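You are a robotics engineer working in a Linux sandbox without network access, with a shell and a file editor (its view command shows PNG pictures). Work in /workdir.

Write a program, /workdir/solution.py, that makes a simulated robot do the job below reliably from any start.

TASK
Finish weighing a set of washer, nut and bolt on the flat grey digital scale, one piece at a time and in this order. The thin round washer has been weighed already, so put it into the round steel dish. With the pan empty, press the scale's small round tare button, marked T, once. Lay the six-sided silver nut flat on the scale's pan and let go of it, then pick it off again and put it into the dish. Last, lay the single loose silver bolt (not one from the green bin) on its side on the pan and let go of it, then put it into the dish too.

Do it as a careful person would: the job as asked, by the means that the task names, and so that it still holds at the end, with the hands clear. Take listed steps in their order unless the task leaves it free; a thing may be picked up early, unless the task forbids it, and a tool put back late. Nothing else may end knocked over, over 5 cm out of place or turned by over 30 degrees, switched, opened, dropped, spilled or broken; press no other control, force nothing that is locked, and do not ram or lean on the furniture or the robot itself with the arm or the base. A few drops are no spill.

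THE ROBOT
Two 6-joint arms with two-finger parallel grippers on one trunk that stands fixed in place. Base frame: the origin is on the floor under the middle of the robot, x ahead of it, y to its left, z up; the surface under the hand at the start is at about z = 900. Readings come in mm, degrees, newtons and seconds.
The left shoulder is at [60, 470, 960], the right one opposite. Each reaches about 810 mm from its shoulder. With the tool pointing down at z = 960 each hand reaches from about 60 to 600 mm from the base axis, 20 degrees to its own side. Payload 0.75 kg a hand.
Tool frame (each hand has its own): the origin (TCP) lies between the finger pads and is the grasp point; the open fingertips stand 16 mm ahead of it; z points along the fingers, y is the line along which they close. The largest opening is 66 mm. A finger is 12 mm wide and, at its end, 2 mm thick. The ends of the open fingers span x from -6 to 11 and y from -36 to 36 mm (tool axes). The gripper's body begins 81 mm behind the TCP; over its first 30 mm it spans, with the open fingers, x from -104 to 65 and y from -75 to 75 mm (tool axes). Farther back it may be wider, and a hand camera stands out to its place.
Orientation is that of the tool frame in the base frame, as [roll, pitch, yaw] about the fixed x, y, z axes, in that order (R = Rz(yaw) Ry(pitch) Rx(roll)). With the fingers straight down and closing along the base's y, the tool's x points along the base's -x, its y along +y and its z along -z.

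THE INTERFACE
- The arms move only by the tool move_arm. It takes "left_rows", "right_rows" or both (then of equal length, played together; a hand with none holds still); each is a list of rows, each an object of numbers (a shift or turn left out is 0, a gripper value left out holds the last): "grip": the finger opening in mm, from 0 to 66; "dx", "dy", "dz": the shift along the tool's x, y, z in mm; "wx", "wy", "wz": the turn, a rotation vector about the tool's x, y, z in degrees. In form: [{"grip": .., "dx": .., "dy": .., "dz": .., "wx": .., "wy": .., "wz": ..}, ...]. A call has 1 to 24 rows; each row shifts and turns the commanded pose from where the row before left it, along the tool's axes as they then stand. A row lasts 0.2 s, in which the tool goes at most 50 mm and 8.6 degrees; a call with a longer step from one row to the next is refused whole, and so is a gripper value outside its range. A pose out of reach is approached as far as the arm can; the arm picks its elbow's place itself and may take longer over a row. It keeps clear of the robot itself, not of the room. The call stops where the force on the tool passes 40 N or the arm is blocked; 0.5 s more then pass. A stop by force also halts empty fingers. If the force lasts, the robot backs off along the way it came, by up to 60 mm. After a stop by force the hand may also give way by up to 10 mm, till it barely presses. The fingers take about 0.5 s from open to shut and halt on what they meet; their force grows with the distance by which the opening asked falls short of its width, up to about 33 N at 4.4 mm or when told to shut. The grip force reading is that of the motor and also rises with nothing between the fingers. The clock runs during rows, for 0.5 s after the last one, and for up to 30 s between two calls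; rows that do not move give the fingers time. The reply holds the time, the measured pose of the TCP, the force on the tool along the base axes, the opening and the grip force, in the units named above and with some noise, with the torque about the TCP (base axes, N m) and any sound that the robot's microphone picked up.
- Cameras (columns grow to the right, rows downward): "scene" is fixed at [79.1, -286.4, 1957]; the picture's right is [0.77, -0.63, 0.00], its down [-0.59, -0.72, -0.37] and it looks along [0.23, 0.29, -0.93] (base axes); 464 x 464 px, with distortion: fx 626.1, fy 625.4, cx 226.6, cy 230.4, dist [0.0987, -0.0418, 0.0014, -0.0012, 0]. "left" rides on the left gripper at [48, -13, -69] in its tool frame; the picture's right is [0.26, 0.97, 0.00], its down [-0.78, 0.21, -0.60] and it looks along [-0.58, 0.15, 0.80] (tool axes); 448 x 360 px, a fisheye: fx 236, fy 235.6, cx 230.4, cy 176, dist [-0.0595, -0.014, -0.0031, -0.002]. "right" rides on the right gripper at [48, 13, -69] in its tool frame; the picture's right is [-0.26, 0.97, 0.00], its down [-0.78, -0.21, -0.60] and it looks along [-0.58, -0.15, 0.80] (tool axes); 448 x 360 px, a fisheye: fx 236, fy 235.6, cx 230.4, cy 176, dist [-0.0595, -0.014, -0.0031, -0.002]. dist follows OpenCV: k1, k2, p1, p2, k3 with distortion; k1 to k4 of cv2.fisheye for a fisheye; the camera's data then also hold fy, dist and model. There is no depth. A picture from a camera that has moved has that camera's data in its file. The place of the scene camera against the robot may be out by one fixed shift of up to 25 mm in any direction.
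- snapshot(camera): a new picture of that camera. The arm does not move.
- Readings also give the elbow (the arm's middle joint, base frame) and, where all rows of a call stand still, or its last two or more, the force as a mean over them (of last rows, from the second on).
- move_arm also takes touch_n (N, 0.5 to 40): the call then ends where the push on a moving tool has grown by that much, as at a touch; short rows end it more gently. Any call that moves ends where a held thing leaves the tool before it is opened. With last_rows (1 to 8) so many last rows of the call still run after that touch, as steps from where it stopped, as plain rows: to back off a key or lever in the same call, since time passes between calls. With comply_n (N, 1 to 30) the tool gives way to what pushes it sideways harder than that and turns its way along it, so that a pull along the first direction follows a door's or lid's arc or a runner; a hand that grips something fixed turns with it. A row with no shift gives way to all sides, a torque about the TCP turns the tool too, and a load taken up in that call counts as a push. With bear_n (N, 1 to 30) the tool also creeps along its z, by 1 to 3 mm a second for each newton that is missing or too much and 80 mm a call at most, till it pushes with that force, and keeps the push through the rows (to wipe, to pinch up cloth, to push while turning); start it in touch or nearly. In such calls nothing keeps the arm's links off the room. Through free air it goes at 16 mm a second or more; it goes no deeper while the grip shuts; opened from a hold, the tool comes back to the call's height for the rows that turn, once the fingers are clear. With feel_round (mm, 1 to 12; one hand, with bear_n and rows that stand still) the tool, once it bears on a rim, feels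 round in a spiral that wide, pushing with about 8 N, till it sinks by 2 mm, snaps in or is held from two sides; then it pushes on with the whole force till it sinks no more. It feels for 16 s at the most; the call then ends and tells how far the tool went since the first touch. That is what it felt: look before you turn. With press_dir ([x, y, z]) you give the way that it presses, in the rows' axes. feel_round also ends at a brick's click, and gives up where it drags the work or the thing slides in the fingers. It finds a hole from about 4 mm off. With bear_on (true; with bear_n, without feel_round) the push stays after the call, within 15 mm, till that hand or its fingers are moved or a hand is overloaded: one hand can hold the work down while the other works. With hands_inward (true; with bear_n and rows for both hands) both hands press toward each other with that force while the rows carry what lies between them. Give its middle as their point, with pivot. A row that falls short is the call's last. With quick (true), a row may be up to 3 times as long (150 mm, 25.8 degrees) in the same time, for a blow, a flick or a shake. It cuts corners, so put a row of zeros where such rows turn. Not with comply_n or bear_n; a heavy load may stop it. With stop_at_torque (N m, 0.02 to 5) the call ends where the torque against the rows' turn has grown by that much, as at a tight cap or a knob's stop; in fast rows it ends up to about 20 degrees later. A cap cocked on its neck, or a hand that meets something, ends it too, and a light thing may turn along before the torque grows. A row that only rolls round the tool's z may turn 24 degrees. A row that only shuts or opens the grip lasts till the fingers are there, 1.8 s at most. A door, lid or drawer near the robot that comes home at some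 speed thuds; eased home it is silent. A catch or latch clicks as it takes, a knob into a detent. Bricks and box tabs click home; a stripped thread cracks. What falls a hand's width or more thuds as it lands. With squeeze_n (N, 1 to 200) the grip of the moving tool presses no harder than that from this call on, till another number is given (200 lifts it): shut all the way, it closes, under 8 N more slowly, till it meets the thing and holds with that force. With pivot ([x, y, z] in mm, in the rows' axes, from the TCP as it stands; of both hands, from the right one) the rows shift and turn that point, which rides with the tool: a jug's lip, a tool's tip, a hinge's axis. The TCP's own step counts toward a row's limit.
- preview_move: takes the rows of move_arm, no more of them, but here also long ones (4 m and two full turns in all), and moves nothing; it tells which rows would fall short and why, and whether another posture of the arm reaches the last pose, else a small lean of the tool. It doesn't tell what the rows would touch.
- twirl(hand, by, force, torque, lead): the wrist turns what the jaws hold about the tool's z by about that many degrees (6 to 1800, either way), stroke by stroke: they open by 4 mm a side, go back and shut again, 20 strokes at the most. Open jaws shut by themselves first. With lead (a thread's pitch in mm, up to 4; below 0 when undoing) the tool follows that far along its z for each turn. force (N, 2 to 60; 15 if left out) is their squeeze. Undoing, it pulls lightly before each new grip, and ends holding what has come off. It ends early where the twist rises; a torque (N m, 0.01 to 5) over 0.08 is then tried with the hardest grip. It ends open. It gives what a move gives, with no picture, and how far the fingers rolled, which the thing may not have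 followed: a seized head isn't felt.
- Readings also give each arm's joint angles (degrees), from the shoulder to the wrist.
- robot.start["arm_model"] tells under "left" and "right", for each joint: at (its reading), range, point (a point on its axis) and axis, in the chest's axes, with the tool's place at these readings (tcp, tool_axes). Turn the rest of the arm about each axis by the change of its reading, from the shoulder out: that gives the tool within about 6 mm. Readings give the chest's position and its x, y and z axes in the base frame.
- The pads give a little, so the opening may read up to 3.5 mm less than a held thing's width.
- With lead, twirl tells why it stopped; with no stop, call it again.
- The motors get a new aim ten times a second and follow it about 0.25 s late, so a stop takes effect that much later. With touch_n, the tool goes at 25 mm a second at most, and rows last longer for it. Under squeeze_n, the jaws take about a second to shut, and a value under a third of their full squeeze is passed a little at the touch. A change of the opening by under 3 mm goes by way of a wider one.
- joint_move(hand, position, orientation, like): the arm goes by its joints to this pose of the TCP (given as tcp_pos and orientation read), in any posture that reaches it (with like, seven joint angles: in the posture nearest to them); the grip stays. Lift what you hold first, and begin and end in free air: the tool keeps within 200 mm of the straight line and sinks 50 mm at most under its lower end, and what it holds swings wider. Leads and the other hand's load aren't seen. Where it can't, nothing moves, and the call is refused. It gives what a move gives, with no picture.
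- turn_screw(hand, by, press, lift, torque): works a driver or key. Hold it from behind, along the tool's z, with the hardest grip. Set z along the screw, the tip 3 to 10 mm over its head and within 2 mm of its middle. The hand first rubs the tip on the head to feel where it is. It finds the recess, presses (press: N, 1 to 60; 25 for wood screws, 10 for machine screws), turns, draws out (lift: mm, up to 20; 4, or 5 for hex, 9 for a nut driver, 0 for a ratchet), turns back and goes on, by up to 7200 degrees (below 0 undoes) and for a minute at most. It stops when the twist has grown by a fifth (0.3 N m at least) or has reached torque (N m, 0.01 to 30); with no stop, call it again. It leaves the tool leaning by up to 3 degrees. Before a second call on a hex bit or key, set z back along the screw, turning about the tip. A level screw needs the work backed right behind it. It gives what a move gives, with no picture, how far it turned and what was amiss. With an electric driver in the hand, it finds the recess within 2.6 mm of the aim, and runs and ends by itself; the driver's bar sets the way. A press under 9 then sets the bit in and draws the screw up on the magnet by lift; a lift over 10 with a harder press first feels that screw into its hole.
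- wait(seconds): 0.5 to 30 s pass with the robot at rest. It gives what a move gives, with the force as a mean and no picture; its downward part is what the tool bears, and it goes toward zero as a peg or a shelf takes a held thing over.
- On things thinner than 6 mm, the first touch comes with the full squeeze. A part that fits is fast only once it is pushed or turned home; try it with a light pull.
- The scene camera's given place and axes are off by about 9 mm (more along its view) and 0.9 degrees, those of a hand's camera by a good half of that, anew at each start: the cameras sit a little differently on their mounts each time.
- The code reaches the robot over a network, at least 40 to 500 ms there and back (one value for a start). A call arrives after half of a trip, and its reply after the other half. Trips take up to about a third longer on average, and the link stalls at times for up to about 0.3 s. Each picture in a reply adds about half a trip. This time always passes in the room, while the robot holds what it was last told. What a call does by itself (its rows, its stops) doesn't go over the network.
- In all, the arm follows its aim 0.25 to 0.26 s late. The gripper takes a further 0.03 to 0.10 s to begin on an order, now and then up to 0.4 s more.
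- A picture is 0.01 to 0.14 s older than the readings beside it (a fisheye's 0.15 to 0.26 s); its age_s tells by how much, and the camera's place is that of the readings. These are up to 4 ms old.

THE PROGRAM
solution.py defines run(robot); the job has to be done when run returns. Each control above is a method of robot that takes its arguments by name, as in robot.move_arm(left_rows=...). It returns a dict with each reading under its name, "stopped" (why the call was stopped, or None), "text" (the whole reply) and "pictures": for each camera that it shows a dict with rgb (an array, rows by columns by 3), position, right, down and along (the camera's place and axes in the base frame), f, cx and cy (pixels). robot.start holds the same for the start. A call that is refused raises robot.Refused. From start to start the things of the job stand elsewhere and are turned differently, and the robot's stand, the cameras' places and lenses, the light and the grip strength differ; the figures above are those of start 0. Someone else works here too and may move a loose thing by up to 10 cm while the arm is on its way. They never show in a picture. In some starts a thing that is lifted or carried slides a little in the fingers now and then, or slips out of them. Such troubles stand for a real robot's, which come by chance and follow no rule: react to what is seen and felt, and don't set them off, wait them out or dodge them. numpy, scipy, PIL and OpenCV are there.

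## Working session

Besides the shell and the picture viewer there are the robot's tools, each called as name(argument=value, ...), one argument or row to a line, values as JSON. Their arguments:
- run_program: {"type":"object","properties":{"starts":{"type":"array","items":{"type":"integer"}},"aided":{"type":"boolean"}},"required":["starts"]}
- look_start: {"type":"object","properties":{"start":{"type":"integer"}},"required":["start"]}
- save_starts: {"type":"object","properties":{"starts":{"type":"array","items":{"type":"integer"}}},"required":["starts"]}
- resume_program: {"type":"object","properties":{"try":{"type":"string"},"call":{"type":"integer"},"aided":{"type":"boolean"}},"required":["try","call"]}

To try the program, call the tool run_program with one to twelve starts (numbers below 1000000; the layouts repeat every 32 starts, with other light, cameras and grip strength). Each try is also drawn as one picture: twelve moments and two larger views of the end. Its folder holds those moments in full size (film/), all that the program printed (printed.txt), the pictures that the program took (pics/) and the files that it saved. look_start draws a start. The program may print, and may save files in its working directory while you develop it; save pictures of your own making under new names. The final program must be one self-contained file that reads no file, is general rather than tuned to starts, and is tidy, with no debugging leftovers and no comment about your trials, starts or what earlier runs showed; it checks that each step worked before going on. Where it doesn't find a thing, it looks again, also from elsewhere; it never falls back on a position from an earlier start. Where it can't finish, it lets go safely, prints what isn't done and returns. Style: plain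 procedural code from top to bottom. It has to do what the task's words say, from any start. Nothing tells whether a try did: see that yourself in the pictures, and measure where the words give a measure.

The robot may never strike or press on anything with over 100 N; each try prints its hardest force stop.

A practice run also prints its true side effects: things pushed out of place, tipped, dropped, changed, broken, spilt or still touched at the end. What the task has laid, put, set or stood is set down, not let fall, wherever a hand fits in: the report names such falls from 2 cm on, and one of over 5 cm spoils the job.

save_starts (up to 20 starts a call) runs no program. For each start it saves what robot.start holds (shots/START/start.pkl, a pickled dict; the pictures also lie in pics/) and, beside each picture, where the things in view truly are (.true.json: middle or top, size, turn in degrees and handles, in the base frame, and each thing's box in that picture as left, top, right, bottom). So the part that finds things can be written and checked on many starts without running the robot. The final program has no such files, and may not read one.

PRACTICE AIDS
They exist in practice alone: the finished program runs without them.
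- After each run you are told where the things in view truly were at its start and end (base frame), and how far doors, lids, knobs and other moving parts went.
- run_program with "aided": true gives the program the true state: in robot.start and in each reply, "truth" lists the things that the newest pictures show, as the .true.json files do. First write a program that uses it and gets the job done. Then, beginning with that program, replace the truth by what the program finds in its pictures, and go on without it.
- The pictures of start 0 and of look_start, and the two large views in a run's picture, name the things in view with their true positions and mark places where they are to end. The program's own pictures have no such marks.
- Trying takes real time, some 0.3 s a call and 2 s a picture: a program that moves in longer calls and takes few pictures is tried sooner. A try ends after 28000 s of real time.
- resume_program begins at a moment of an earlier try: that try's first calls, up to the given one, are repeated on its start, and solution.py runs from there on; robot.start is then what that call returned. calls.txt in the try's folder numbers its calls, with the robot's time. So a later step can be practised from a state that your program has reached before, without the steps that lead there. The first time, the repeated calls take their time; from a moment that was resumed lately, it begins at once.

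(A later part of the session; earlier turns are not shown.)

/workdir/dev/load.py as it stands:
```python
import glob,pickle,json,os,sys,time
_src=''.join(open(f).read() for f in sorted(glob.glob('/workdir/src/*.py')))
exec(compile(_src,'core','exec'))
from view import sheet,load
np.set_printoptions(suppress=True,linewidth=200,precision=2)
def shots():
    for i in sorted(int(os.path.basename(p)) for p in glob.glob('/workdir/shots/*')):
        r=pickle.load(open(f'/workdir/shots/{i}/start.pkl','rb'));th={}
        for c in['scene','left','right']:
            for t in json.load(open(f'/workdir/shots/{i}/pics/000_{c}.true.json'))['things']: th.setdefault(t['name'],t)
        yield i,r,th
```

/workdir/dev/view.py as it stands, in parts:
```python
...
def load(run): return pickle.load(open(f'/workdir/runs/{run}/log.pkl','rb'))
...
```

```bash
cd /workdir; cat src/20_cam.py
```

```text
# ---------------------------------------------------------------- cameras

def camera_pose(picture):
    u, _, vt = np.linalg.svd(np.array([picture["right"], picture["down"], picture["along"]], float).T)
    return np.array(picture["position"], float), u @ vt


def pixels(lens, q):
    """Pixels of points given in the camera's axes."""
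    k = lens["dist"]
    if lens["model"] == "fisheye":
        r = np.hypot(q[..., 0], q[..., 1]) + 1e-9
        angle = np.arctan2(r, q[..., 2])
        bent = np.where(angle < 1.3, angle * np.polyval([*k[3::-1], 1.0], angle ** 2), 9.0)
        x, y = q[..., 0] * bent / r, q[..., 1] * bent / r
    else:
        a, b = q[..., 0] / q[..., 2], q[..., 1] / q[..., 2]
        r2 = a * a + b * b
        gain = np.polyval([k[4], k[1], k[0], 1.0], np.minimum(r2, 0.8))
        x = a * gain + 2 * k[2] * a * b + k[3] * (r2 + 2 * a * a)
        y = b * gain + k[2] * (r2 + 2 * b * b) + 2 * k[3] * a * b
    return np.stack([lens["cx"] + lens["f"] * x, lens["cy"] + lens["fy"] * y], -1)


def project(view, points):
    return pixels(view["lens"], (points - view["place"]) @ view["axes"])


def sample(image, uv, outside=0.0):
    return map_coordinates(image, [uv[..., 1], uv[..., 0]], order=1, cval=outside)


def blur(image, sigma):
    return cv2.GaussianBlur(image, (0, 0), sigma)


def slope(image):
    """The gradient as a complex number: along the columns + i along the rows."""
    return (cv2.Sobel(image, -1, 1, 0) + 1j * cv2.Sobel(image, -1, 0, 1)) / 8


def sharpness(view):
    """The strength of edges in a view, less that of soft shadows."""
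    return np.maximum(np.abs(slope(view["light"])) - 0.9 * np.abs(slope(blur(view["light"], 2.5))), 0)


def brush(radius):
    return cv2.getStructuringElement(cv2.MORPH_ELLIPSE, (2 * int(radius) + 1,) * 2)


def make_view(picture, place, axes):
    """A picture with its camera. `tint` tells the greenish bench from grey things, also in shadow."""
    rgb = blur(picture["rgb"].astype(np.float32), 0.6) + 4
    grey = rgb.mean(2)
    seen = np.ones(grey.shape, np.float32)
    lens = {key: picture[key] for key in ("f", "fy", "cx", "cy", "dist", "model")}
    if lens["model"] == "fisheye":
        rows, columns = np.indices(grey.shape)
        seen[np.hypot(columns - lens["cx"], rows - lens["cy"]) > 0.93 * lens["f"]] = 0
    return dict(lens=lens, place=place, axes=axes, seen=seen, light=np.log(grey + 16),
                tint=np.log(rgb[..., 1] / rgb[..., 0]),
                has_tint=((grey > 40) & (rgb[..., 1] < 256)).astype(np.float32))


def hand_camera(arm, q, error=None):
    p, R = true_pose(arm, q, error)
    return dict(place=p + R @ arm["mount"][0], axes=R @ arm["mount"][1])


def hand_view(cell, arm):
    """A new picture of the hand camera, with the fingers masked out."""
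    picture = cell["robot"].snapshot(camera=arm["hand"])["pictures"][arm["hand"]]
    view = make_view(picture, **hand_camera(arm, arm["q"]))
    mask_fingers(arm, view)
    return view


def scene_view(cell):
    """A new picture of the scene camera, with the arms masked out."""
    picture = cell["robot"].snapshot(camera="scene")["pictures"]["scene"]
    view = make_view(picture, *cell["overhead"])
    for arm in cell["arms"]:
        p, R = true_pose(arm, arm["q"])
        chain = np.array([arm["shoulder"], arm["elbow"], p - arm["links"][2] * R[:, 2], p + R @ [-70, 0, -110], p])
        width = 90 * view["lens"]["f"] / np.linalg.norm(chain[2] - view["place"])
        cv2.polylines(view["seen"], [np.round(project(view, chain)).astype(np.int32)], False, 0.0, int(width))
    return view


def mask_fingers(arm, view):
    corners = np.array([[9, -0.8, 17], [-2.4, -0.8, 17], [9, 2.6, 17], [13.5, 12, -4], [-10, 1, -4], [13.5, 0, -4],
                        [26, 34, -30], [26, 2, -30], [-20, 3, -30], [30, 50, -55], [30, 2, -55], [-30, 5, -58]])
    for side in (1, -1):
        points = (corners + [0, arm["opening"] / 2, 0]) * [1, side, 1]
        for part in (points[:6], points[3:9], points[6:]):
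            uv = pixels(view["lens"], (part - arm["mount"][0]) @ arm["mount"][1])
            cv2.fillConvexPoly(view["seen"], cv2.convexHull(np.round(uv).astype(np.int32)), 0.0)


def trace_edges(uv, normal, reach, step_image, usable=None):
    """Along each normal, find the strongest rise of the image within `reach` pixels."""
    steps = np.arange(-reach - 3, reach + 3.01, 0.5)
    along = np.c_[-normal[:, 1], normal[:, 0]]
    spots = (uv[:, None, None] + steps[:, None, None] * normal[:, None, None]
             + np.array([-1.2, 0.0, 1.2])[:, None] * along[:, None, None])
    kernel = np.arange(-6, 7) * np.exp(-np.arange(-6, 7) ** 2 / 10.0)
    rise = correlate1d(sample(step_image, spots).mean(2), kernel / kernel[7:].sum(), axis=1)
    rise[:, :6] = rise[:, -6:] = -9
    if usable is not None:
        rise[maximum_filter1d((sample(usable, spots) < 0.99).any(2), 9, axis=1)] = -9
    best = np.clip(np.argmax(rise - 0.2 * (steps / reach) ** 2, 1), 1, len(steps) - 2)
    before, peak, after = (rise[np.arange(len(uv)), best + k] for k in (-1, 0, 1))
    offset = steps[best] + 0.5 * np.clip(0.5 * (before - after) / (before - 2 * peak + after - 1e-9), -1, 1)
    return uv + normal * offset[:, None], np.where(np.minimum(before, after) > -5, peak, 0)


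def edge_normals(view, points, tangents):
    """Pixels of edge points, and the unit normals to the right of their tangents."""
    uv = project(view, points)
    along = project(view, points + 0.3 * tangents) - uv
    along /= np.linalg.norm(along, axis=1)[:, None] + 1e-9
    return uv, np.c_[-along[:, 1], along[:, 0]]


def finger_outline(opening):
    """Points and tangents of the two fingertips' silhouettes, in tool axes."""
    edges = [([12.15, 10.42, -4], [8.09, 1.97, 16], np.linspace(0, 0.88, 10)),
             ([8.09, 0.12, 16], [-1.48, -0.07, 15.7], np.linspace(0.25, 0.75, 6)),
             ([-1.48, -0.07, 15.7], [-8.68, 1.93, -4], np.linspace(0.15, 1, 10))]
    points = np.vstack([a + np.outer(t, np.subtract(b, a)) for a, b, t in edges]) + [0, opening / 2, 0]
    tangents = np.vstack([np.tile(np.subtract(b, a) / 20, (len(t), 1)) for a, b, t in edges])
    return np.vstack([points, points * [1, -1, 1]]), np.vstack([tangents, tangents * [-1, 1, -1]])


def calibrate_mount(arm, views):
    """Find where the camera sits on the hand from the open fingertips, dark on a light ground."""
    light = np.max([view["light"] for view in views], axis=0)
    points, tangents = finger_outline(66.0)
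    mount = dict(lens=views[0]["lens"], place=arm["mount"][0], axes=arm["mount"][1])
    shifts = grid(np.arange(-18, 18.1, 0.75), np.arange(-18, 18.1, 0.75), np.arange(-21, 21.1, 1.5))
    normal = edge_normals(mount, points, tangents)[1]
    uv = project(mount, points - shifts[:, None])
    contrast = np.clip(sample(light, uv + 2 * normal) - sample(light, uv - 2 * normal), -0.2, 0.6).mean(1)
    guess = np.r_[shifts[contrast.argmax()], 0, 0, 0]

    def moved(x):
        return dict(mount, place=mount["place"] + x[:3], axes=spin(x[3:]) @ mount["axes"])

    grey = np.exp(light) / 60
    for reach in (4, 2):
        uv, normal = edge_normals(moved(guess), points, tangents)
        found, strength = trace_edges(uv, normal, reach, grey)
        fit = least_squares(lambda x: np.r_[((project(moved(x), points) - found) * normal).sum(1) * (strength > 0.25),
                                            x / [40, 40, 40, 1, 1, 1]], guess, loss="soft_l1", f_scale=0.3)
        guess = fit.x
    if np.sum((strength > 0.25) & (np.abs(fit.fun[:-6]) < 0.7)) < 0.6 * len(points):
        return False
    arm["mount"] = moved(guess)["place"], moved(guess)["axes"]
    return True


# ---------------------------------------------------------------- matching on a level plane

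def circle(radius, z=0.0, count=32):
    """Points and counter-clockwise tangents."""
    angles = np.arange(count) * 360.0 / count
    return radius * way(angles) + z * UP, way(angles + 90)


def rectangle(half, corner, spacing):
    points, tangents = [], []
    for quarter in range(4):
        a, b = half if quarter % 2 == 0 else half[::-1]
        end = b - max(corner, 2.5)
        side = np.linspace(-end, end, int(2 * end / spacing) + 1)
        bend = np.linspace(0, 90, int(corner * 1.57 / spacing) + 2)[1:-1]
        places = np.vstack([np.c_[0 * side + a, side, 0 * side], [a - corner, b - corner, 0] + corner * way(bend)])
        points.append(places @ turn(2, 90 * quarter).T)
        tangents.append(way(np.r_[0 * side, bend] + 90 * (quarter + 1)))
    return np.vstack(points), np.vstack(tangents)


def level_map(view, middle, half, step):
    """A grid of places round `middle` (x down the rows, y along the columns) and their pixels."""
    counts = np.ceil(np.broadcast_to(half, 2) / step)
    x, y = np.meshgrid(*[np.arange(-n, n + 1) * step for n in counts], indexing="ij")
    places = np.stack([x, y, 0 * x], -1) + middle
    return places, project(view, places)


def correlate(field, offsets, values, step):
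    """For every cell, the mean over the offsets (x, y in mm) of field * conjugate(value)."""
    cells = offsets[:, 1::-1] / step
    half = int(np.abs(cells).max()) + 2
    kernel = np.zeros((2 * half + 1, 2 * half + 1), complex)
    low = np.floor(cells).astype(int)
    for corner in ((0, 0), (0, 1), (1, 0), (1, 1)):
        share = np.prod(1 - np.abs(low + corner - cells), axis=1)
        column, row = (half - low - corner).T
        np.add.at(kernel, (row, column), share * np.conj(values))
    return fftconvolve(field, kernel / len(offsets), mode="same").real


def peak(score):
    return np.unravel_index(np.argmax(score), score.shape)


# ---------------------------------------------------------------- the scale

def scale_outline(eye):
    """Edges of the scale as seen from `eye`, in its own axes, with the greener or lighter side to the right.

    The third result marks the button's edge, which shows in light rather than in tint.
    """
    body, display = rectangle(SCALE_HALF, 21.5, 5), rectangle(DISPLAY_HALF, 0, 3)
    button = circle(BUTTON_RADIUS, count=16)
    near_side = (np.cross(body[1], UP) * (eye - body[0])).sum(1) > 0
    body[0][:, 2] = np.where(near_side, -4.4, -1.4)
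    points = np.vstack([body[0], display[0] + DISPLAY_AT, button[0] + BUTTON_AT * [1, 1, 0.25]])
    return points, np.vstack([body[1], -display[1], button[1]]), np.arange(len(points)) >= len(points) - 16


def seek_scale(view, middle, half, yaws, step=4.0):
    """Best match of the scale's outline and display: its score and [x, y, yaw]."""
    places, uv = level_map(view, np.r_[middle[:2], SCALE_Z], np.add(half, 140), step)
    usable = (sample(view["seen"] * view["has_tint"], uv) > 0.99).astype(np.float32)
    tint = blur(sample(blur(view["tint"], 1.0), uv) * usable, 0.8) / (blur(usable, 0.8) + 1e-3)
    edge = slope(tint) * cv2.erode(usable, np.ones((3, 3)))
    field = edge / np.hypot(np.abs(edge), 0.012)
    points, tangents, button = scale_outline(np.zeros(3))
    best = -1.0, None
    for yaw in yaws:
        R = turn(2, yaw)
        normal = np.cross(tangents[~button], UP) @ R.T
        score = correlate(field, points[~button] @ R.T, normal[:, 1] + 1j * normal[:, 0], step)
        if score.max() > best[0]:
            best = score.max(), np.r_[places[peak(score)][:2], yaw]
    return best


def fit_scale(view, scale, slack, reaches):
    """Fit the scale's edges by moving the camera and the scale.

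    slack: how far the camera may shift and turn, and the scale may shift and turn.
    Returns the corrected view, the scale, and the edges that agree.
    """
    slack = np.repeat(slack, [3, 3, 2, 1])

    def moved(x):
        x = x * slack
        return dict(view, place=view["place"] + x[:3], axes=spin(x[3:6]) @ view["axes"]), scale + x[6:]

    def misfit(x):
        camera, stand = moved(x)
        return np.r_[((project(camera, on_scale(stand, points)) - found) * normal).sum(1) * clear, x]

    guess = np.zeros(9)
    for reach in reaches:
        camera, stand = moved(guess)
        R = turn(2, stand[2])
        points, tangents, button = scale_outline((camera["place"] - on_scale(stand, 0 * UP)) @ R)
        uv, normal = edge_normals(camera, on_scale(stand, points), tangents @ R.T)
        found, strength = trace_edges(uv, normal, reach, view["tint"] / 0.07, view["seen"] * view["has_tint"])
        found[button], strength[button] = trace_edges(uv[button], normal[button], reach, view["light"] / 0.7,
                                                      view["seen"])
        clear = (strength > 0.3) & (strength < 2.0)
        fit = least_squares(misfit, guess, loss="cauchy", f_scale=max(reach / 5, 0.5))
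        guess = fit.x
    camera, stand = moved(guess)
    good = clear & (np.abs(fit.fun[:-9]) < 1.0)
    return camera, stand, dict(lens=view["lens"], points=on_scale(stand, points[good]), uv=found[good],
                               normal=normal[good])


def learn_arm(arm, q, edges):
    """Add a sighting of the scale, and fit the joints' offsets and the arm's shift to all sightings."""
    arm["sightings"].append(dict(edges, q=q))

    def misfit(x):
        parts = []
        for age, s in enumerate(reversed(arm["sightings"])):
            view = dict(hand_camera(arm, s["q"], x * JOINT_ERROR), lens=s["lens"])
            parts.append(((project(view, s["points"]) - s["uv"]) * s["normal"]).sum(1) * (0.12 + 0.2 * 0.6 ** age))
        return np.concatenate(parts + [x])

    arm["error"] = least_squares(misfit, arm["error"] / JOINT_ERROR).x * JOINT_ERROR


def first_sighting(cell, view):
    """Edges of the scale in the view of an arm whose errors are still unknown."""
    scale, trials = cell["scale"], []
    for tilt in grid(np.arange(-7, 7.1, 3.5), np.arange(-7, 7.1, 3.5), [0]):
        tilted = dict(view, axes=spin(tilt) @ view["axes"])
        score, seen_at = seek_scale(tilted, scale, 70, scale[2] + np.arange(-12, 12.1, 3))
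        R = turn(2, scale[2] - seen_at[2])
        place = R @ (view["place"] - on_scale(seen_at, 0 * UP)) + on_scale(scale, 0 * UP)
        trials.append((score, dict(view, place=place, axes=R @ tilted["axes"])))
    trials.sort(key=lambda trial: -trial[0])
    fits = [fit_scale(trial, scale, [15, 4, 0, 0], (12, 8, 4, 2))[2] for _, trial in trials[:3]]
    return max(fits, key=lambda edges: len(edges["uv"]))


def look(cell, arm):
    """A hand view. Where it shows the scale as expected, it also refines the arm's calibration;
    where it clearly shows the scale in another place, that place is taken over."""
    view = hand_view(cell, arm)
    camera, _, edges = fit_scale(view, cell["scale"], [3, 1, 0, 0], (6, 3, 2))
    view["scale edges"] = len(edges["uv"]) * (np.linalg.norm(camera["place"] - view["place"]) < 6)
    if view["scale edges"] >= 70:
        learn_arm(arm, arm["q"], edges)
        view.update(hand_camera(arm, arm["q"]))
    elif beyond_scale(cell["scale"], stance_now(arm)) < 0:
        guess = seek_scale(view, cell["scale"], 20, cell["scale"][2] + np.arange(-45, 46, 3))[1]
        _, scale, edges = fit_scale(view, guess, [1, 0.3, 10, 5], (8, 4, 2))
        if len(edges["uv"]) >= max(60, 2 * view["scale edges"]):
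            cell["scale"], view["scale edges"] = scale, len(edges["uv"])
    return view
```

```bash
cd /workdir; cat src/30_see.py src/35_clutter.py; cat dev/sub.py dev/fr.py dev/mv.py dev/data.py; ls runs
```

```text
# ---------------------------------------------------------------- finding the pieces and the dish

def rim_edges(sides, radius, z, face, crease, parts=1):
    """Samples of the edge round one end of a prism whose end faces along `face` * z.

    A row holds a point, the edge's run there, the normals of the two faces that
    meet, and how much the edge counts where both faces are in sight.
    """
    normal = way(np.repeat(np.arange(sides) * 360.0 / sides + 90, parts))
    run = np.cross(UP, normal) * 2 * abs(radius) * np.tan(np.pi / sides) / parts
    points = radius * normal + run * np.tile(np.arange(parts) - (parts - 1) / 2, sides)[:, None] + z * UP
    return np.c_[points, run, normal, 0 * normal + face * UP, np.full(len(run), crease)]


def side_edges(sides, radius, low, high, crease, parts):
    """Samples of the edges along a prism, in the same form."""
    angles = np.repeat(np.arange(sides) * 360.0 / sides + 90, parts)
    heights = np.tile(low + (np.arange(parts) + 0.5) * (high - low) / parts, sides)
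    points = radius / np.cos(np.pi / sides) * way(angles + 180 / sides) + heights[:, None] * UP
    return np.c_[points, 0 * points + (high - low) / parts * UP, way(angles), way(angles + 360 / sides),
                 np.full(len(points), crease)]


def make_shape(first, second, period, step, border, disc=None, R=np.eye(3), lift=0.0):
    """A thing's looks: two groups of edges that must both show, turned by R and lifted.

    period: the turn after which it looks the same; step: the spacing of a search for it;
    border: points on the plain ground round it; disc: [middle, normal, radius] of a
    part that hides what is behind it, or of a hole to look through if the radius is below 0.
    """
    edges = np.vstack(first + second)
    edges[:, :12] = (edges[:, :12].reshape(-1, 3) @ R.T).reshape(-1, 12)
    edges[:, 2] += lift
    return dict(edges=edges, group=np.arange(len(edges)) >= len(np.vstack(first)), period=period, step=step,
                border=border, disc=disc)


SHAPES = {
    "washer": make_shape([rim_edges(20, 11.9, 2.8, 1, 0.6), rim_edges(20, 11.9, 0.5, -1, 0)],
                         [rim_edges(14, -5.6, 2.8, 1, 1)], 0, 2.5, circle(19, 1.0, 16)[0]),
    "nut": make_shape([rim_edges(6, 8.4, 7.6, 1, 0.6, 3), rim_edges(6, 8.4, 0.4, -1, 0, 3),
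                       side_edges(6, 8.4, 1, 7, 0.3, 2)],
                      [rim_edges(12, -4.2, 8, 1, 1)], 60, 2.5, circle(19, 4.0, 16)[0]),
    "bolt": make_shape([rim_edges(6, 8.5, 28.7, 1, 0.6, 2), rim_edges(6, 8.5, 23.4, -1, 0.6, 2),
                        side_edges(6, 8.5, 23.4, 28.7, 0.3, 1)],
                       [side_edges(10, 4.5, -29, 22, 0, 6), rim_edges(10, 4.5, -29, -1, 0.6)], 360, 3.5,
                       rectangle((46, 20), 12, 9)[0] + 7 * UP, (np.array([26.0, 0, 9.3]), way(0.0), 9.0),
                       turn(1, 87.2) @ turn(2, 90), 8.1),
    "dish": make_shape([rim_edges(48, RIM_RADIUS, RIM_Z - BENCH_Z, 1, 1)], [rim_edges(32, -FLOOR_RADIUS, 3.0, 1, 0.7)],
                       0, 4.0, circle(RIM_RADIUS + 30, 15.0, 16)[0], ((RIM_Z - BENCH_Z) * UP, UP, -RIM_RADIUS)),
}


def edge_field(view, spread):
    """Layers: the doubled angle of sharp edges (so that light on dark and dark on light look alike) as
    two components, their strength, and where the picture counts."""
    power = sharpness(view) ** 2
    strength = power / (0.5 * power + 0.5 * blur(power, 2.0) + 0.014 ** 2)
    doubled = 2 * np.angle(slope(view["light"]))
    layers = np.dstack([strength * np.cos(doubled), strength * np.sin(doubled), strength, np.ones_like(power)])
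    return blur(layers.astype(np.float32) * cv2.erode(view["seen"], np.ones((3, 3)))[..., None], spread)


def sample_round(view, image, poses, points, outside):
    """The image's values at points given in the axes of each pose [x, y, z, yaw]."""
    return sample(image, project(view, poses[:, None, :3] + points @ turn(2, -poses[:, 3])), outside)


def match(view, field, shape, poses):
    """How well a shape at each pose fits the picture's edges, with plain ground round it.

    Edges that run in the shape's main direction count for less, so that a straight line doesn't pass for it.
    """
    edges, R = shape["edges"], turn(2, poses[:, 3])
    sight = (view["place"] - poses[:, :3])[:, None] @ R - edges[:, :3]
    facing = (sight * edges[:, 6:9]).sum(-1) > 0, (sight * edges[:, 9:12]).sum(-1) > 0
    weight = np.where(facing[0] != facing[1], 1.0, facing[0] * edges[:, 12])
    if shape["disc"] is not None:
        middle, normal, radius = shape["disc"]
        depth = (middle - edges[:, :3]) @ normal
        share = depth / (sight @ normal + 1e-9)
        off = np.linalg.norm(edges[:, :3] + share[..., None] * sight - middle, axis=-1)
        weight[(share > 0.001) & (np.sign(radius) * off < radius) & (np.abs(depth) > 4)] = 0
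    row, column = np.nonzero(weight)
    points = poses[row, :3] + np.einsum("nij,nj->ni", R[row], edges[column, :3])
    uv = project(view, points)
    run = (project(view, points + 0.1 * np.einsum("nij,nj->ni", R[row], edges[column, 3:6])) - uv) @ [1, 1j]
    weight = weight[row, column] * (np.abs(run) + 1e-6)
    across = -np.exp(2j * np.angle(run))
    bias = np.bincount(row, weight * across.real) - 1j * np.bincount(row, weight * across.imag)
    weight *= np.exp(-1.8 * (across * bias[row]).real / np.bincount(row, weight)[row])
    fit = sample(field[..., 0], uv) * across.real + sample(field[..., 1], uv) * across.imag
    total, seen, fit = (np.bincount(2 * row + shape["group"][column], weight * value, 2 * len(poses)).reshape(-1, 2)
                        for value in (1.0, sample(field[..., 3], uv), fit))
    groups = fit / (np.maximum(seen, 0.75 * total) + 1e-6)
    border = sample_round(view, field[..., 2], poses, shape["border"], 0.3).mean(1)
    return groups @ [0.6, 0.4] - 0.2 * np.ptp(groups, axis=1) - 0.6 * border


def turned(places, period):
    """Poses at each place, every 15 degrees of the period."""
    turns = np.arange(0, max(period, 1), 15.0)
    return np.c_[np.repeat(places, len(turns), axis=0), np.tile(turns, len(places))]


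def best_apart(poses, scores, count, gap, twist=360.0):
    """Indices of the best poses that differ by more than the gap or the twist, the best first."""
    kept, left = [], np.argsort(-scores)
    while len(kept) < count and len(left):
        kept.append(left[0])
        alike = (apart(poses[left], poses[left[0]]) < gap) & (np.abs(wrap(poses[left, 3] - poses[left[0], 3])) < twist)
        left = left[~alike]
    return kept


def seek_shape(view, name, places):
    """The best matches of a thing's edges near these places, as (score, pose), the best first."""
    shape, step = SHAPES[name], SHAPES[name]["step"]
    if not len(places):
        return []
    size = np.median(np.linalg.norm(places - view["place"], axis=1)) / view["lens"]["f"]
    coarse, fine = edge_field(view, np.clip(0.4 * step / size, 0.6, 4.0)), edge_field(view, 0.6)
    if name in PIECES:
        edginess = sample(blur(fine[..., 2], 5.0 / size), project(view, places + PIECES[name]["height"] / 2 * UP))
        places = places[edginess >= min(0.1, edginess.max())]
    poses = turned(places, shape["period"])
    scores = np.concatenate([match(view, coarse, shape, poses[k:k + 2000]) for k in range(0, len(poses), 2000)])
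    nudges = step * grid([0, -1, 1], [0, -1, 1], [0], [0, -3, 3] if shape["period"] else [0])
    for count, gap, stride in ((80, 1.2, 0.4), (40, 1.2, 0.3), (12, 3, 0.25), (8, 3, 0.2), (6, 3, 0.1), (6, 3, 0.1)):
        trials = poses[best_apart(poses, scores, count, gap * step, 5 * gap * step), None] + stride * nudges
        fits = match(view, fine, shape, trials.reshape(-1, 4)).reshape(len(trials), -1)
        poses, scores = trials[np.arange(len(trials)), fits.argmax(1)], fits.max(1)
    return [(scores[k], poses[k]) for k in best_apart(poses, scores, 4, 30.0)]


def seek_speck(cell, view, name, places):
    """The same for the nut or the bolt in the scene picture, where they are too small to show their edges.

    There the nut is a shiny speck with a dark hole and the bolt a shiny bar, each alone on plain ground.
    """
    light = view["light"]
    opened, closed = (cv2.morphologyEx(light, kind, brush(4)) for kind in (cv2.MORPH_OPEN, cv2.MORPH_CLOSE))
    busy, shiny = (contrast / (contrast + 0.3) for contrast in (closed - opened, light - opened))
    rough = blur(busy + 2 * np.clip(bench_level(cell, view, "light") - 0.7 - light, 0, 0.5), 1.0)
    uv = project(view, places + 6 * UP)
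    poses = turned(places[(sample(busy, uv) > 0.3) & (sample(blur(rough, 14), uv) < 0.55)], 180 * (name == "bolt"))

    def at(image, points):
        return sample_round(view, image, poses, points, 0.5)

    if name == "bolt":
        body = grid(np.arange(-24, 25, 6), [-1.5, 1.5], [7])
        scores = 0.7 * at(shiny, body).mean(1) - at(blur(busy, 2), grid([-42, 42], [0], [7])).min(1)
    else:
        body, top = circle(4, 6, 8)[0], circle(6.3, 8, 12)[0]
        hole = np.sort(at(light, top), axis=1)[:, 2] - at(light, 8 * UP[None])[:, 0]
        scores = 0.7 * at(shiny, top).mean(1) + 0.4 * np.clip(hole, -0.5, 0.6)
    border = np.vstack([SHAPES[name]["border"], SHAPES[name]["border"] * [1.4, 1.4, 1.0]])
    scores += at(busy, body).mean(1) - 0.7 * at(busy, body).std(1) - at(rough, border).mean(1)
    scores -= 0.015 * depth_in_equipment(cell, poses[:, :3]) + 0.002 * np.maximum(poses[:, 0] - cell["scale"][0], 0)
    scores -= 0.25 * (np.abs(beyond_scale(cell["scale"], poses)) < 12) + 0.25 * (poses[:, 0] < cell["front"] + 18)
    return [(scores[k], poses[k]) for k in best_apart(poses, scores, 4, 35.0)]


def open_places(cell, view, name, middle, reach):
    """A grid of places round `middle` that a view shows well and that nothing else is known to take up."""
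    scale, step = cell["scale"], SHAPES[name]["step"]
    span = np.arange(-np.ceil(reach / step), np.ceil(reach / step) + 1) * step
    places = grid(span + middle[0], span + middle[1], [BENCH_Z])
    places = places[(apart(places, middle) <= reach) & (places[:, 0] > cell["front"])
                    & (apart(places, view["place"]) < 3.2 * (view["place"][2] - BENCH_Z))]
    places = places[sample(view["seen"], project(view, places + 12 * UP)) > 0.5]
    if name == "dish":
        return places[beyond_scale(scale, places) > FLOOR_RADIUS - 10]
    places[:, 2] = ground(cell, places)
    free = (depth_in_equipment(cell, places) < 14) & (apart(places, on_scale(scale, BUTTON_AT)) > 15)
    free &= beyond_scale(scale, places, DISPLAY_AT, DISPLAY_HALF) > 2
    for other, pose in cell["pieces"].items():
        if other != name:
            middles, radii = footprint(other, pose)
            free &= (apart(places[:, None], middles) > radii + 3).all(1)
    return places[free]


def find(cell, view, name, near, reach):
    """A thing's pose in a hand view, or None. Close to where it is expected, weaker evidence will do."""
    best, found = 0.38, None
    for radius in (16.0, reach):
        for score, pose in seek_shape(view, name, open_places(cell, view, name, near, radius)):
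            score += 0.14 * np.clip((35 - apart(pose, near)) / 20, 0, 1)
            if score > best:
                best, found = score, pose
        if best > 0.56:
            break
    return found


def sight_from_afar(cell, view, name, middle, reach):
    """Likely poses of a thing in a scene view, as (score, pose), the best first."""
    places = open_places(cell, view, name, middle, reach)
    return seek_speck(cell, view, name, places) if name in ("nut", "bolt") else seek_shape(view, name, places)


# ---------------------------------------------------------------- the rest of the bench

def bench_level(cell, view, layer):
    """What a layer of the scene view reads on the bench round the scale."""
    return np.median(sample(view[layer], project(view, on_scale(cell["scale"], rectangle(SCALE_HALF + 25, 30, 10)[0]))))


def bench_front(cell, view):
    """The x of the bench's front edge, where the scene view takes on the bench's tint or its glare."""
    alike = np.where(view["has_tint"], blur(view["tint"], 1.0) > bench_level(cell, view, "tint") - 0.04,
                     view["light"] > 5.0)
    places, uv = level_map(view, np.r_[cell["scale"][0] - 220, cell["scale"][1], BENCH_Z], (110, 360), 3.0)
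    votes = sample((0.25 - alike) * view["seen"], uv).sum(1)
    return places[np.cumsum(votes).argmax(), 0, 0]


def map_equipment(cell, view):
    """Note where the scene view shows other equipment: broad patches of sharp edges and what hangs on them."""
    size = np.linalg.norm(on_scale(cell["scale"], 0 * UP) - view["place"]) / view["lens"]["f"]
    sharp = ((sharpness(view) > 0.02) * view["seen"]).astype(np.uint8)
    for outline in (on_scale(cell["scale"], rectangle(SCALE_HALF + 18, 30, 10)[0]),
                    cell["dish"] + circle(RIM_RADIUS + 25)[0]):
        cv2.fillConvexPoly(sharp, cv2.convexHull(np.round(project(view, outline)).astype(np.int32)), 0)
    _, labels, stats, _ = cv2.connectedComponentsWithStats(sharp)
    sharp[stats[labels, cv2.CC_STAT_AREA] < 12] = 0
    joined = cv2.morphologyEx(sharp, cv2.MORPH_CLOSE, brush(26 / size))
    broad = cv2.morphologyEx(joined, cv2.MORPH_OPEN, brush(30 / size))
    labels = cv2.connectedComponents(joined)[1]
    free = ~np.isin(labels, labels[broad > 0]) | (sharp == 0)
    cell["equipment"] = dict(view, depth=cv2.distanceTransform(broad, cv2.DIST_L2, 3) * size,
                             room=cv2.distanceTransform(free.astype(np.uint8), cv2.DIST_L2, 3))


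def depth_in_equipment(cell, places):
    """How far places lie within the other equipment, which stands beside the scale and all behind it."""
    view, ahead = cell["equipment"], places[:, 0] - cell["scale"][0]
    depth = np.maximum(sample(view["depth"], project(view, places + 10 * UP)), ahead - SCALE_HALF[0] + 14)
    return depth * (ahead > -SCALE_HALF[0] / 2) * (beyond_scale(cell["scale"], places) > 0)


def equipment_cost(cell, spots, radii):
    """Cost of balls that, seen from above, overlap other equipment or the unseen beyond the picture.

    Heights are unknown, so the cost is mild; it counts from the scale's near edge on, as the work is in front.
    """
    view = cell["equipment"]
    uv, corner = project(view, spots), np.array(view["room"].shape[::-1]) - 1
    size = (spots - view["place"]) @ view["axes"][:, 2] / view["lens"]["f"]
    to_equipment = sample(view["room"], np.clip(uv, 0, corner)) * size - radii
    to_border = np.minimum(uv, corner - uv).min(-1) * size - radii
    cost = 3.0 * np.clip(1 - to_equipment / 20, 0, 2) ** 2 + 0.7 * np.clip(-to_border / 20, 0, 2) ** 2
    return (cost * np.clip((spots[..., 0] - cell["scale"][0]) / SCALE_HALF[0] + 0.8, 0, 1)).sum(-1)
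def sub(p,*pairs):
    p='/workdir/src/'+p; s=open(p).read()
    for a,b in pairs:
        assert s.count(a)>=1,(p,a); s=s.replace(a,b)
    open(p,'w').write(s)
# fr.py run n1,n2,... [scale] : frames with finds drawn
from data import *
run=sys.argv[1];ns=[int(x) for x in sys.argv[2].split(',')];sc=float(sys.argv[3]) if len(sys.argv)>3 else 1.0
ims=[]
for name,r,k in load(run):
    if name=='snapshot' and k['n'] in ns:
        (cam,p),=r['pictures'].items();im=cv2.resize(p['rgb'],None,fx=sc,fy=sc,interpolation=cv2.INTER_CUBIC)
        for n,near,res,hits,c in k.get('finds',[]):
            v=dict(c,lens={x:p[x] for x in ("f","fy","cx","cy","dist","model")})
            P=lambda X:tuple(np.round((project(v,X)+.5)*sc-.5).astype(int))
            cv2.drawMarker(im,P(near[:3]),(255,255,0),cv2.MARKER_CROSS,8)
            for s,q in (hits[-1] if hits else []):
                cv2.putText(im,'%.2f'%s,P(q[:3]+[0,0,22]),0,0.35,(255,0,255),1);cv2.circle(im,P(q[:3]),2,(255,0,255))
            if res is not None:
                for X in res[:3]+SHAPES[n]['edges'][:,:3]@turn(2,res[3]).T: cv2.circle(im,P(X),0,(255,0,0),-1)
        ims.append(label(im,'%d %s'%(k['n'],k['tag'])))
sheet(ims,'a',int(sys.argv[4]) if len(sys.argv)>4 else 3)
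from data import *
L=load(sys.argv[1]);a,b=int(sys.argv[2]),int(sys.argv[3])
for name,r,k in L[a:b+1]:
    if name!='move_arm': continue
    h=[x for x in k['args']][0][:-5]
    print(k['n'],k['tag'][:14],h[0],len(k['args'][h+'_rows']),np.round(r[h+'_tcp_pos']),np.round(r[h+'_orientation']),'q',np.round(r[h+'_joint angles']),'F',np.round(r[h+'_ft_force']),'goal',np.round(k['goal']) if 'goal' in k else '')
from load import *
def tpose(t): return np.r_[t['centre'][:2],t['foot_top_z'][0],t['yaw']].astype(float)
def frames(pattern='0[0-9][0-9]_*',first=9):
    """yield dict(run,n,tag,cam,rgb,view,cell,truth,arm) for each logged snapshot"""
    for run in sorted(glob.glob('/workdir/runs/'+pattern)):
        run=os.path.basename(run)
        if int(run[:3])<first or not os.path.exists(f'/workdir/runs/{run}/log.pkl'): continue
        L=load(run); th={}
        for j,(name,r,k) in enumerate(L):
            for t in r.get('truth') or []: th[t['name']]=t
            if name!='snapshot' or 'nut' not in th or 'bolt' not in th: continue
            (cam,p),=r['pictures'].items(); st=k['state']
            S=tpose(th['digital scale']) if 'digital scale' in th else None
            cell=dict(scale=np.r_[S[:2],wrap(S[3]-180)],dish=tpose(th['steel parts dish'])[:3],pieces={n:tpose(th[n]) for n in PIECES})
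            if cam=='scene':
                v=make_view(p,*camera_pose(p)); arm=None
                s,seen=seek_scale(v,cell['scale'],60,np.arange(-4,5,4)); v,seen,e=fit_scale(v,seen,[8,.4,30,10],(5,3,2))
                R=turn(2,cell['scale'][2]-seen[2]); v.update(place=R@(v['place']-on_scale(seen,0*UP))+on_scale(cell['scale'],0*UP),axes=R@v['axes'])
            else:
                arm=dict(st['arms'][cam])
                if not arm['error'].any(): continue
                if k['tag'].startswith('calibrate'): continue
                v=make_view(p,**hand_camera(arm,arm['q'])); mask_fingers(arm,v)
            yield dict(run=run,n=k['n'],tag=k['tag'],cam=cam,rgb=p['rgb'],view=v,cell=cell,truth=dict(th),arm=arm)
def crop(f,point,mm,size=200):
    v=f['view'];uv=project(v,point);half=mm*v['lens']['f']/np.linalg.norm(point-v['place'])
    s=size/(2*half);M=np.array([[s,0,size/2-s*uv[0]],[0,s,size/2-s*uv[1]]])
    return cv2.warpAffine(f['rgb'],M,(size,size),flags=cv2.INTER_CUBIC),(lambda P:(project(v,P)@M[:,:2].T+M[:,2]))
def label(im,t): cv2.putText(im,t,(2,12),0,0.42,(255,255,0),1); return im
002_start2
003_start2
004_start0
004_start4
004_start5
004_start6
005_start6
008_start3
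009_start1
009_start12
009_start8
009_start9
010_start32
010_start34
010_start36
010_start37
010_start38
010_start39
011_start0
011_start2
012_start67
012_start68
012_start70
012_start74
012_start75
012_start77
012_start78
012_start79
```

```bash
cd /workdir/dev; cat ../runs/012_start77/notes.txt | cut -c1-170 | head -60; python3 - <<'E'
from data import *
for run in sorted(glob.glob('/workdir/runs/012_*')):
    run=os.path.basename(run);L=load(run)
    q=[(r[k['hand']+'_joint angles'][3],k['n'],k['tag'][:12],round(float(np.linalg.norm(k['off'][:3])))) for name,r,k in L if 'off' in k]
    print(run,sorted(q)[:4], 'maxoff',sorted(q,key=lambda x:-x[3])[:3])
E
```

```text
   8.8 locate_scale [500.5, -30.9, -0.7]
   8.8 sight_from_afar dish [(0.48, [332.0, 26.0, 900.0, 0.0]), (0.29, [345.0, 57.0, 900.0, 0.0])]
   8.8 sight_from_afar washer [(0.54, [484.0, -109.0, 918.0, 0.0]), (0.09, [404.0, -74.0, 900.0, 0.0])]
   8.8 sight_from_afar bolt [(0.59, [336.0, 172.0, 900.0, 30.0]), (0.37, [497.0, -119.0, 918.0, 0.0])]
   8.8 sight_from_afar nut [(1.17, [353.0, -204.0, 900.0, 0.0]), (0.51, [325.0, 176.0, 900.0, 0.0])]
   8.8 plan_transfer washer dish right [483.8, -108.6, 918.0, 15.0, 40.0] 40
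  24.3 calibrate right [-0.2, -0.6, 0.2, 0.7, -2.5, 3.6, -36.3, 20.4, -3.0] 4
  30.3 look #12 105
  30.3 find washer #12 in home_in washer d 0.8 [[0.51]]
  32.8 look #14 33
  32.8 find washer #14 in home_in washer d 2.3 [[0.51]]
  39.0 pick_up washer held 21.9
  43.4 STOPPED 18 stopped in row 18 (right hand): the held thing left the tool; the commanded pose is now the measured one
  45.0 SLIP approach_dish the washer slipped from the fingers
  49.3 look #23 4
  49.3 find dish #23 in move_piece washer dish d 0.9 [[0.64]]
  49.3 find washer #23 in move_piece washer dish d 2.8 [[0.45]]
  49.3 move_piece washer dish done
  49.3 plan_press left [446.5, 55.8, 921.0, 315.0, 10.0]
  69.0 calibrate left [-0.9, 0.0, 0.1, 3.1, -0.9, 1.4, -32.8, 14.9, -1.0] 4
  75.4 look #33 123
  77.3 look #35 27
  82.6 SOUND 38 click
  84.4 plan_transfer nut pan right [352.8, -203.9, 900.0, 60.0, 20.0] 34
  92.0 look #43 126
  92.0 find nut #43 in home_in nut d 0.6 [[0.68]]
  92.0 pick_up nut again
  92.0 plan_transfer nut pan right [353.3, -204.1, 900.0, 16.9, 20.0] 34
  95.8 look #45 40
  95.8 find nut #45 in home_in nut d 0.8 [[0.82]]
  98.3 look #47 34
  98.3 find nut #47 in home_in nut d 0.9 [[0.85]]
 104.8 pick_up nut held 15.4
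 109.2 look #52 58
 121.8 look #59 82
 121.8 find nut #59 in move_piece nut pan d 0.4 [[0.66]]
 121.8 move_piece nut pan done
 121.8 plan_transfer nut dish right [482.3, -64.3, 918.0, 30.0, 20.0] 34
 124.2 look #61 86
 124.2 find nut #61 in home_in nut d 0.5 [[0.6]]
 129.4 look #65 61
 129.4 find nut #65 in home_in nut d 1.6 [[0.41], [0.41, 0.09]]
 136.4 pick_up nut held 15.3
 139.0 STOPPED 69 stopped in row 9 (right hand): the force on the tool passed its limit at 40 N (the readings are from after the stop) (hand on the other arm); the comman
 155.1 locate_scale [500.9, -30.3, -0.7]
 155.1 sight_from_afar dish [(0.47, [332.0, 26.0, 900.0, 0.0]), (0.18, [346.0, 57.0, 900.0, 0.0])]
 155.1 plan_transfer nut dish right [485.1, -62.3, 918.0, 30.0, 25.0] 34
 164.5 look #81 101
 164.5 find nut #81 in home_in nut d 0.9 [[0.59]]
 167.4 look #83 57
 167.4 find nut #83 in home_in nut d 0.8 [[0.56]]
 173.9 pick_up nut held 15.3
 178.2 look #88 10
 178.2 find dish #88 in approach_dish d 0.4 [[0.72]]
 188.3 look #95 9
 188.3 find dish #95 in move_piece nut dish d 0.4 [[0.75]]
 188.3 find nut #95 in move_piece nut dish d 1.5 [[0.29], [0.29, 0.1]]
 188.3 move_piece nut dish done
 188.3 plan_transfer bolt pan right [335.8, 171.6, 900.0, 30.0, 45.0] 28
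 192.0 look #97 0
012_start67 [(46.2, 73, 'pick_up bolt', 7), (48.3, 32, 'press_tare', 2), (50.7, 27, 'press_tare', 5), (53.6, 29, 'press_tare', 1)] maxoff [(101.1, 1, 'survey', 17), (104.6, 99, 'stand_down', 12), (125.4, 33, 'pick_up nut', 10)]
012_start68 [(41.7, 33, 'press_tare', 4), (45.1, 30, 'press_tare', 2), (46.0, 28, 'press_tare', 6), (47.4, 80, 'pick_up bolt', 4)] maxoff [(101.5, 2, 'survey', 15), (93.7, 106, 'stand_down', 15), (102.1, 1, 'survey', 14)]
012_start70 [(43.9, 12, 'pick_up wash', 3), (45.3, 18, 'pick_up wash', 4), (47.7, 34, 'calibrate', 3), (48.4, 32, 'calibrate', 4)] maxoff [(97.7, 114, 'stand_down', 17), (98.6, 43, 'pick_up nut', 16), (101.4, 2, 'survey', 15)]
012_start74 [(45.7, 36, 'press_tare', 3), (51.2, 30, 'press_tare', 7), (51.2, 34, 'press_tare', 2), (51.7, 32, 'press_tare', 3)] maxoff [(101.0, 1, 'survey', 18), (116.0, 37, 'pick_up nut', 12), (102.7, 2, 'survey', 10)]
012_start75 [(26.4, 76, 'pick_up bolt', 8), (30.0, 79, 'lay_down', 2), (36.1, 80, 'lay_down', 6), (39.1, 74, 'pick_up bolt', 1)] maxoff [(104.0, 86, 'stand_down', 19), (101.5, 1, 'survey', 16), (53.7, 90, 'pick_up bolt', 14)]
012_start77 [(13.0, 41, 'pick_up nut', 485), (23.5, 39, 'press_tare', 38), (25.0, 32, 'press_tare', 49), (27.7, 36, 'press_tare', 5)] maxoff [(72.8, 127, 'stand_down', 590), (13.0, 41, 'pick_up nut', 485), (37.2, 116, 'approach_pan', 280)]
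012_start78 [(36.8, 99, 'pick_up bolt', 13), (43.2, 97, 'pick_up bolt', 1), (45.8, 95, 'home_in bolt', 3), (47.4, 32, 'press_tare', 1)] maxoff [(104.2, 110, 'stand_down', 21), (101.5, 1, 'survey', 16), (103.9, 69, 'pick_up bolt', 16)]
012_start79 [(43.5, 98, 'pick_up bolt', 1), (44.4, 92, 'pick_up bolt', 4), (45.4, 94, 'home_in bolt', 3), (47.2, 18, 'pick_up wash', 5)] maxoff [(101.8, 75, 'pick_up bolt', 17), (99.3, 43, 'pick_up nut', 16), (100.1, 109, 'stand_down', 16)]
```

```bash
cd /workdir/dev; python3 mv.py 012_start77 28 44; python3 - <<'E'
from data import *
L=load('012_start77')
print(L[41][1]['text'][:1500]); print(L[41][1].keys())
print(L[39][1]['text'][:700])
print(L[0][1]['arm_model']['left'])
E
python3 mv.py 012_start75 70 90
```

```text
28 calibrate l 11 [ 405.  -11. 1029.] [-180.   30.  166.] q [ 61.  35.   0.  49. -22.  76.  49.] F [-12.  25.  -7.] goal [ 408.   -8. 1013.  -14.   30.]
30 calibrate l 16 [ 464.   47. 1033.] [179.  25. 116.] q [ 44.  31.   0.  54.   8.  71. -20.] F [-19.  16.  -8.] goal [ 463.   45. 1013.  -64.   25.]
32 press_tare l 9 [461.  58. 949.] [-177.    1.  136.] q [ 45.  54.   0.  25.   3. 100.   1.] F [-20.  21.  -6.] goal [442.  60. 976. 315.  10.]
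34 press_tare l 5 [478.  39. 951.] [-177.    9.  138.] q [45. 52.  0. 29.  3. 90.  2.] F [ 26. -26.   4.] goal [447.  56. 935. 315.  10.]
36 press_tare l 3 [477.  40. 958.] [-177.    9.  137.] q [45. 52.  0. 28.  3. 92.  2.] F [ 17. -16.   2.] goal [447.  56. 935. 315.  10.]
37 press_tare l 3 [478.  41. 952.] [-177.    9.  137.] q [45. 51.  0. 29.  3. 90.  2.] F [ 21. -21.   5.] goal [447.  56. 935. 315.  10.]
38 press_tare l 8 [479.  41. 936.] [-177.    9.  138.] q [45. 50.  0. 34.  3. 86.  2.] F [ 5. -6. 15.] goal [447.  56. 921. 315.  10.]
39 press_tare l 6 [461.  57. 961.] [-177.    2.  137.] q [ 45.  53.   0.  24.   3. 101.   2.] F [ 7. -6.  6.] goal [442.  60. 976. 315.  10.]
40 pick_up nut l 24 [445.  75. 980.] [-177.   -4.  136.] q [ 45.  56.   0.  13.   3. 114.   2.] F [-7.  5.  1.] goal 
41 pick_up nut l 2 [445.  74. 981.] [-177.   -4.  136.] q [ 45.  56.   0.  13.   3. 114.   2.] F [-4.  5.  2.] goal [ 345.  563. 1060.   18.    8.]
42 pick_up nut r 22 [ 380. -233.  974.] [ 179.   18. -116.] q [ 31.   0.   0. 108.  13.  57. -39.] F [1. 2. 7.] goal [ 347. -214.  955.   60.   20.]
44 pick_up nut r 12 [ 374. -232.  968.] [-177.   18. -159.] q [ 41.  -0.   0. 110. -10.  55.  25.] F [ -9. -10.  -4.] goal [ 342. -208.  955.   17.   20.]
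time: 87.0
left_tcp_pos: [444.8, 74.4, 981.2]
left_orientation: [-177.3, -3.6, 136.1]
left_ft_force: [-4.2, 4.8, 2.3]
left_mean force: [-4.4, 4.82, 1.22]
left_moment: [-0.11, -0.27, -0.01]
left_opening: 66.1
left_finger_force: 0.1
left_joint angles: [44.8, 56.5, 0.0, 13.0, 3.0, 114.0, 2.1]
left_elbow: [266.8, 270.1, 1074.4]
right_tcp_pos: [383.5, -592.2, 1090.3]
right_orientation: [-177.5, 6.4, 166.0]
right_ft_force: [-2.3, 0.7, -0.9]
right_mean force: [-2.33, 1.04, -0.59]
right_moment: [0.0, -0.04, -0.03]
right_opening: 66.0
right_finger_force: 0.0
right_joint angles: [-19.6, -6.7, 0.0, 92.2, -1.9, 88.0, -5.6]
right_elbow: [82.0, -477.0, 1266.2]
left joints allow a turn about the tool's z of: [170.0, -170.0]
chest position: [0.1, 0.2, 960.2]
chest axes: [[1.0, 0.0, 0.0], [0.0, 1.0, 0.0], [0.0, 0.0, 1.0]]
dict_keys(['stopped', 'text', 'time', 'left_tcp_pos', 'left_orientation', 'left_ft_force', 'left_mean force', 'left_moment', 'left_opening', 'left_finger_force', 'left_joint angles', 'left_elbow', 'right_tcp_pos', 'right_orientation', 'right_ft_force', 'right_mean force', 'right_moment', 'right_opening', 'right_finger_force', 'right_joint angles', 'right_elbow', "left joints allow a turn about the tool's z of", 'chest position', 'chest axes', 'truth', 'pictures'])
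time: 84.4
left_tcp_pos: [461.4, 56.9, 961.4]
left_orientation: [-177.0, 2.2, 136.8]
left_ft_force: [7.1, -6.1, 5.7]
left_mean force: [1.49, -0.36, 2.66]
left_moment: [0.11, 0.01, 0.0]
left_opening: 0.1
left_finger_force: 25.6
left_joint angles: [44.8, 53.2, 0.0, 23.5, 3.0, 101.0, 2.2]
left_elbow: [255.7, 276.5, 1090.2]
right_tcp_pos: [383.5, -592.2, 1090.3]
right_orientation: [-177.5, 6.4, 166.0]
right_ft_force: [-2.9, 0.9, -0.7]
right_mean force: [-2.56, 1.05, -0.65]
right_moment: [0.0, -0.05, 0.0]
right_opening: 66.0
right_finger_force: 0.1
right_joint angles: [-19.6, -6.8, 0.0, 92.2, -1.9, 88.0, -5.6]
right_elbow: [80.8, -479.5, 1264.0]
left joints allow a turn about the tool's z of: [17
{'at': [60.35, 18.67, 0.0, 53.82, 0.0, 108.23, 60.24], 'range': [[-175.0, 175.0], [-104.0, 70.0], [0.0, 0.0], [2.0, 178.0], [-175.0, 175.0], [-105.0, 126.0], [-175.0, 175.0]], 'point': [[60.0, 470.0, -48.0], [60.0, 470.0, 0.0], [60.0, 470.0, 0.0], [135.4, 337.5, 265.1], [229.8, 171.7, 325.3], [277.0, 88.8, 355.4], [276.3, 90.0, 250.6]], 'axis': [[0.0, 0.0, -1.0], [0.869, 0.4947, 0.0], [0.0, 0.0, 0.0], [0.869, 0.4947, 0.0], [-0.4718, 0.8288, -0.3007], [0.869, 0.4947, 0.0001], [0.0062, -0.0111, 0.9999]], 'slides': [False, False, False, False, False, False, False], 'tcp': [275.8, 91.1, 155.6], 'tool_axes': [[-1.0, 0.001, 0.0055], [0.001, 0.9999, 0.0111], [-0.0055, 0.0111, -0.9999]]}
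71 home_in bolt r 8 [352. 124. 932.] [-174.   30. -113.] q [66. 48.  0. 44. -6. 58.  2.] F [-14. -28.  -4.] goal [376. 111. 914.  60.  30.]
72 home_in bolt r 3 [356. 126. 930.] [-174.   29. -114.] q [65. 50.  0. 41. -6. 60.  2.] F [-15. -33.  -5.] goal [376. 111. 914.  60.  30.]
74 pick_up bolt r 10 [358. 132. 916.] [-174.   30. -113.] q [65. 52.  0. 39. -6. 59.  2.] F [ 4.  8. 13.] goal [378. 116. 900.  60.  30.]
75 pick_up bolt r 3 [358. 133. 916.] [-174.   30. -113.] q [65. 52.  0. 39. -6. 59.  2.] F [ 4.  7. 13.] goal 
76 pick_up bolt r 7 [358. 132. 967.] [-174.   30. -114.] q [65. 54.  0. 26. -6. 70.  2.] F [-15. -33.  -8.] goal [378. 116. 944.  60.  30.]
77 approach_pan r 22 [362. 126. 968.] [-174.   30. -114.] q [65. 51.  0. 32. -6. 67.  2.] F [-16. -34.  -9.] goal 
79 lay_down r 3 [359. 131. 958.] [-174.   29. -114.] q [65. 53.  0. 30. -6. 68.  2.] F [-14. -33.  -7.] goal [378. 116. 944.  60.  30.]
80 lay_down r 8 [358. 134. 930.] [-174.   30. -114.] q [65. 52.  0. 36. -6. 62.  2.] F [15. 30.  4.] goal [378. 116. 909.  60.  30.]
81 lay_down r 10 [358. 132. 916.] [-174.   29. -113.] q [65. 52.  0. 39. -6. 59.  2.] F [11. 26. 13.] goal [378. 116. 900.  60.  30.]
82 lay_down r 3 [357. 133. 916.] [-174.   30. -113.] q [65. 52.  0. 39. -6. 59.  2.] F [ 6. 13.  9.] goal 
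83 lay_down r 9 [354. 126. 968.] [-174.   30. -114.] q [66. 50.  0. 35. -6. 66.  2.] F [-15. -34.  -8.] goal 
85 stand_down r 24 [ 337. -498. 1090.] [-174.   11.  177.] q [ -1. -22.   0. 107.  -6.  84.   2.] F [-11.   2. -12.] goal 
86 stand_down r 6 [ 333. -555. 1095.] [-174.    9.  166.] q [-13. -20.   0. 104.  -6.  87.   1.] F [-8.  1. -8.] goal [ 345. -563. 1060.  -18.    8.]
89 pick_up bolt r 24 [ 339.   73. 1002.] [-176.   33. -116.] q [64. 30.  0. 64. -5. 53.  3.] F [-10. -23.  -7.] goal 
90 pick_up bolt r 7 [337. 121. 977.] [-176.   36. -114.] q [66. 39.  0. 54. -6. 51.  4.] F [2. 6. 7.] goal [367.  96. 955.  60.  35.]
```

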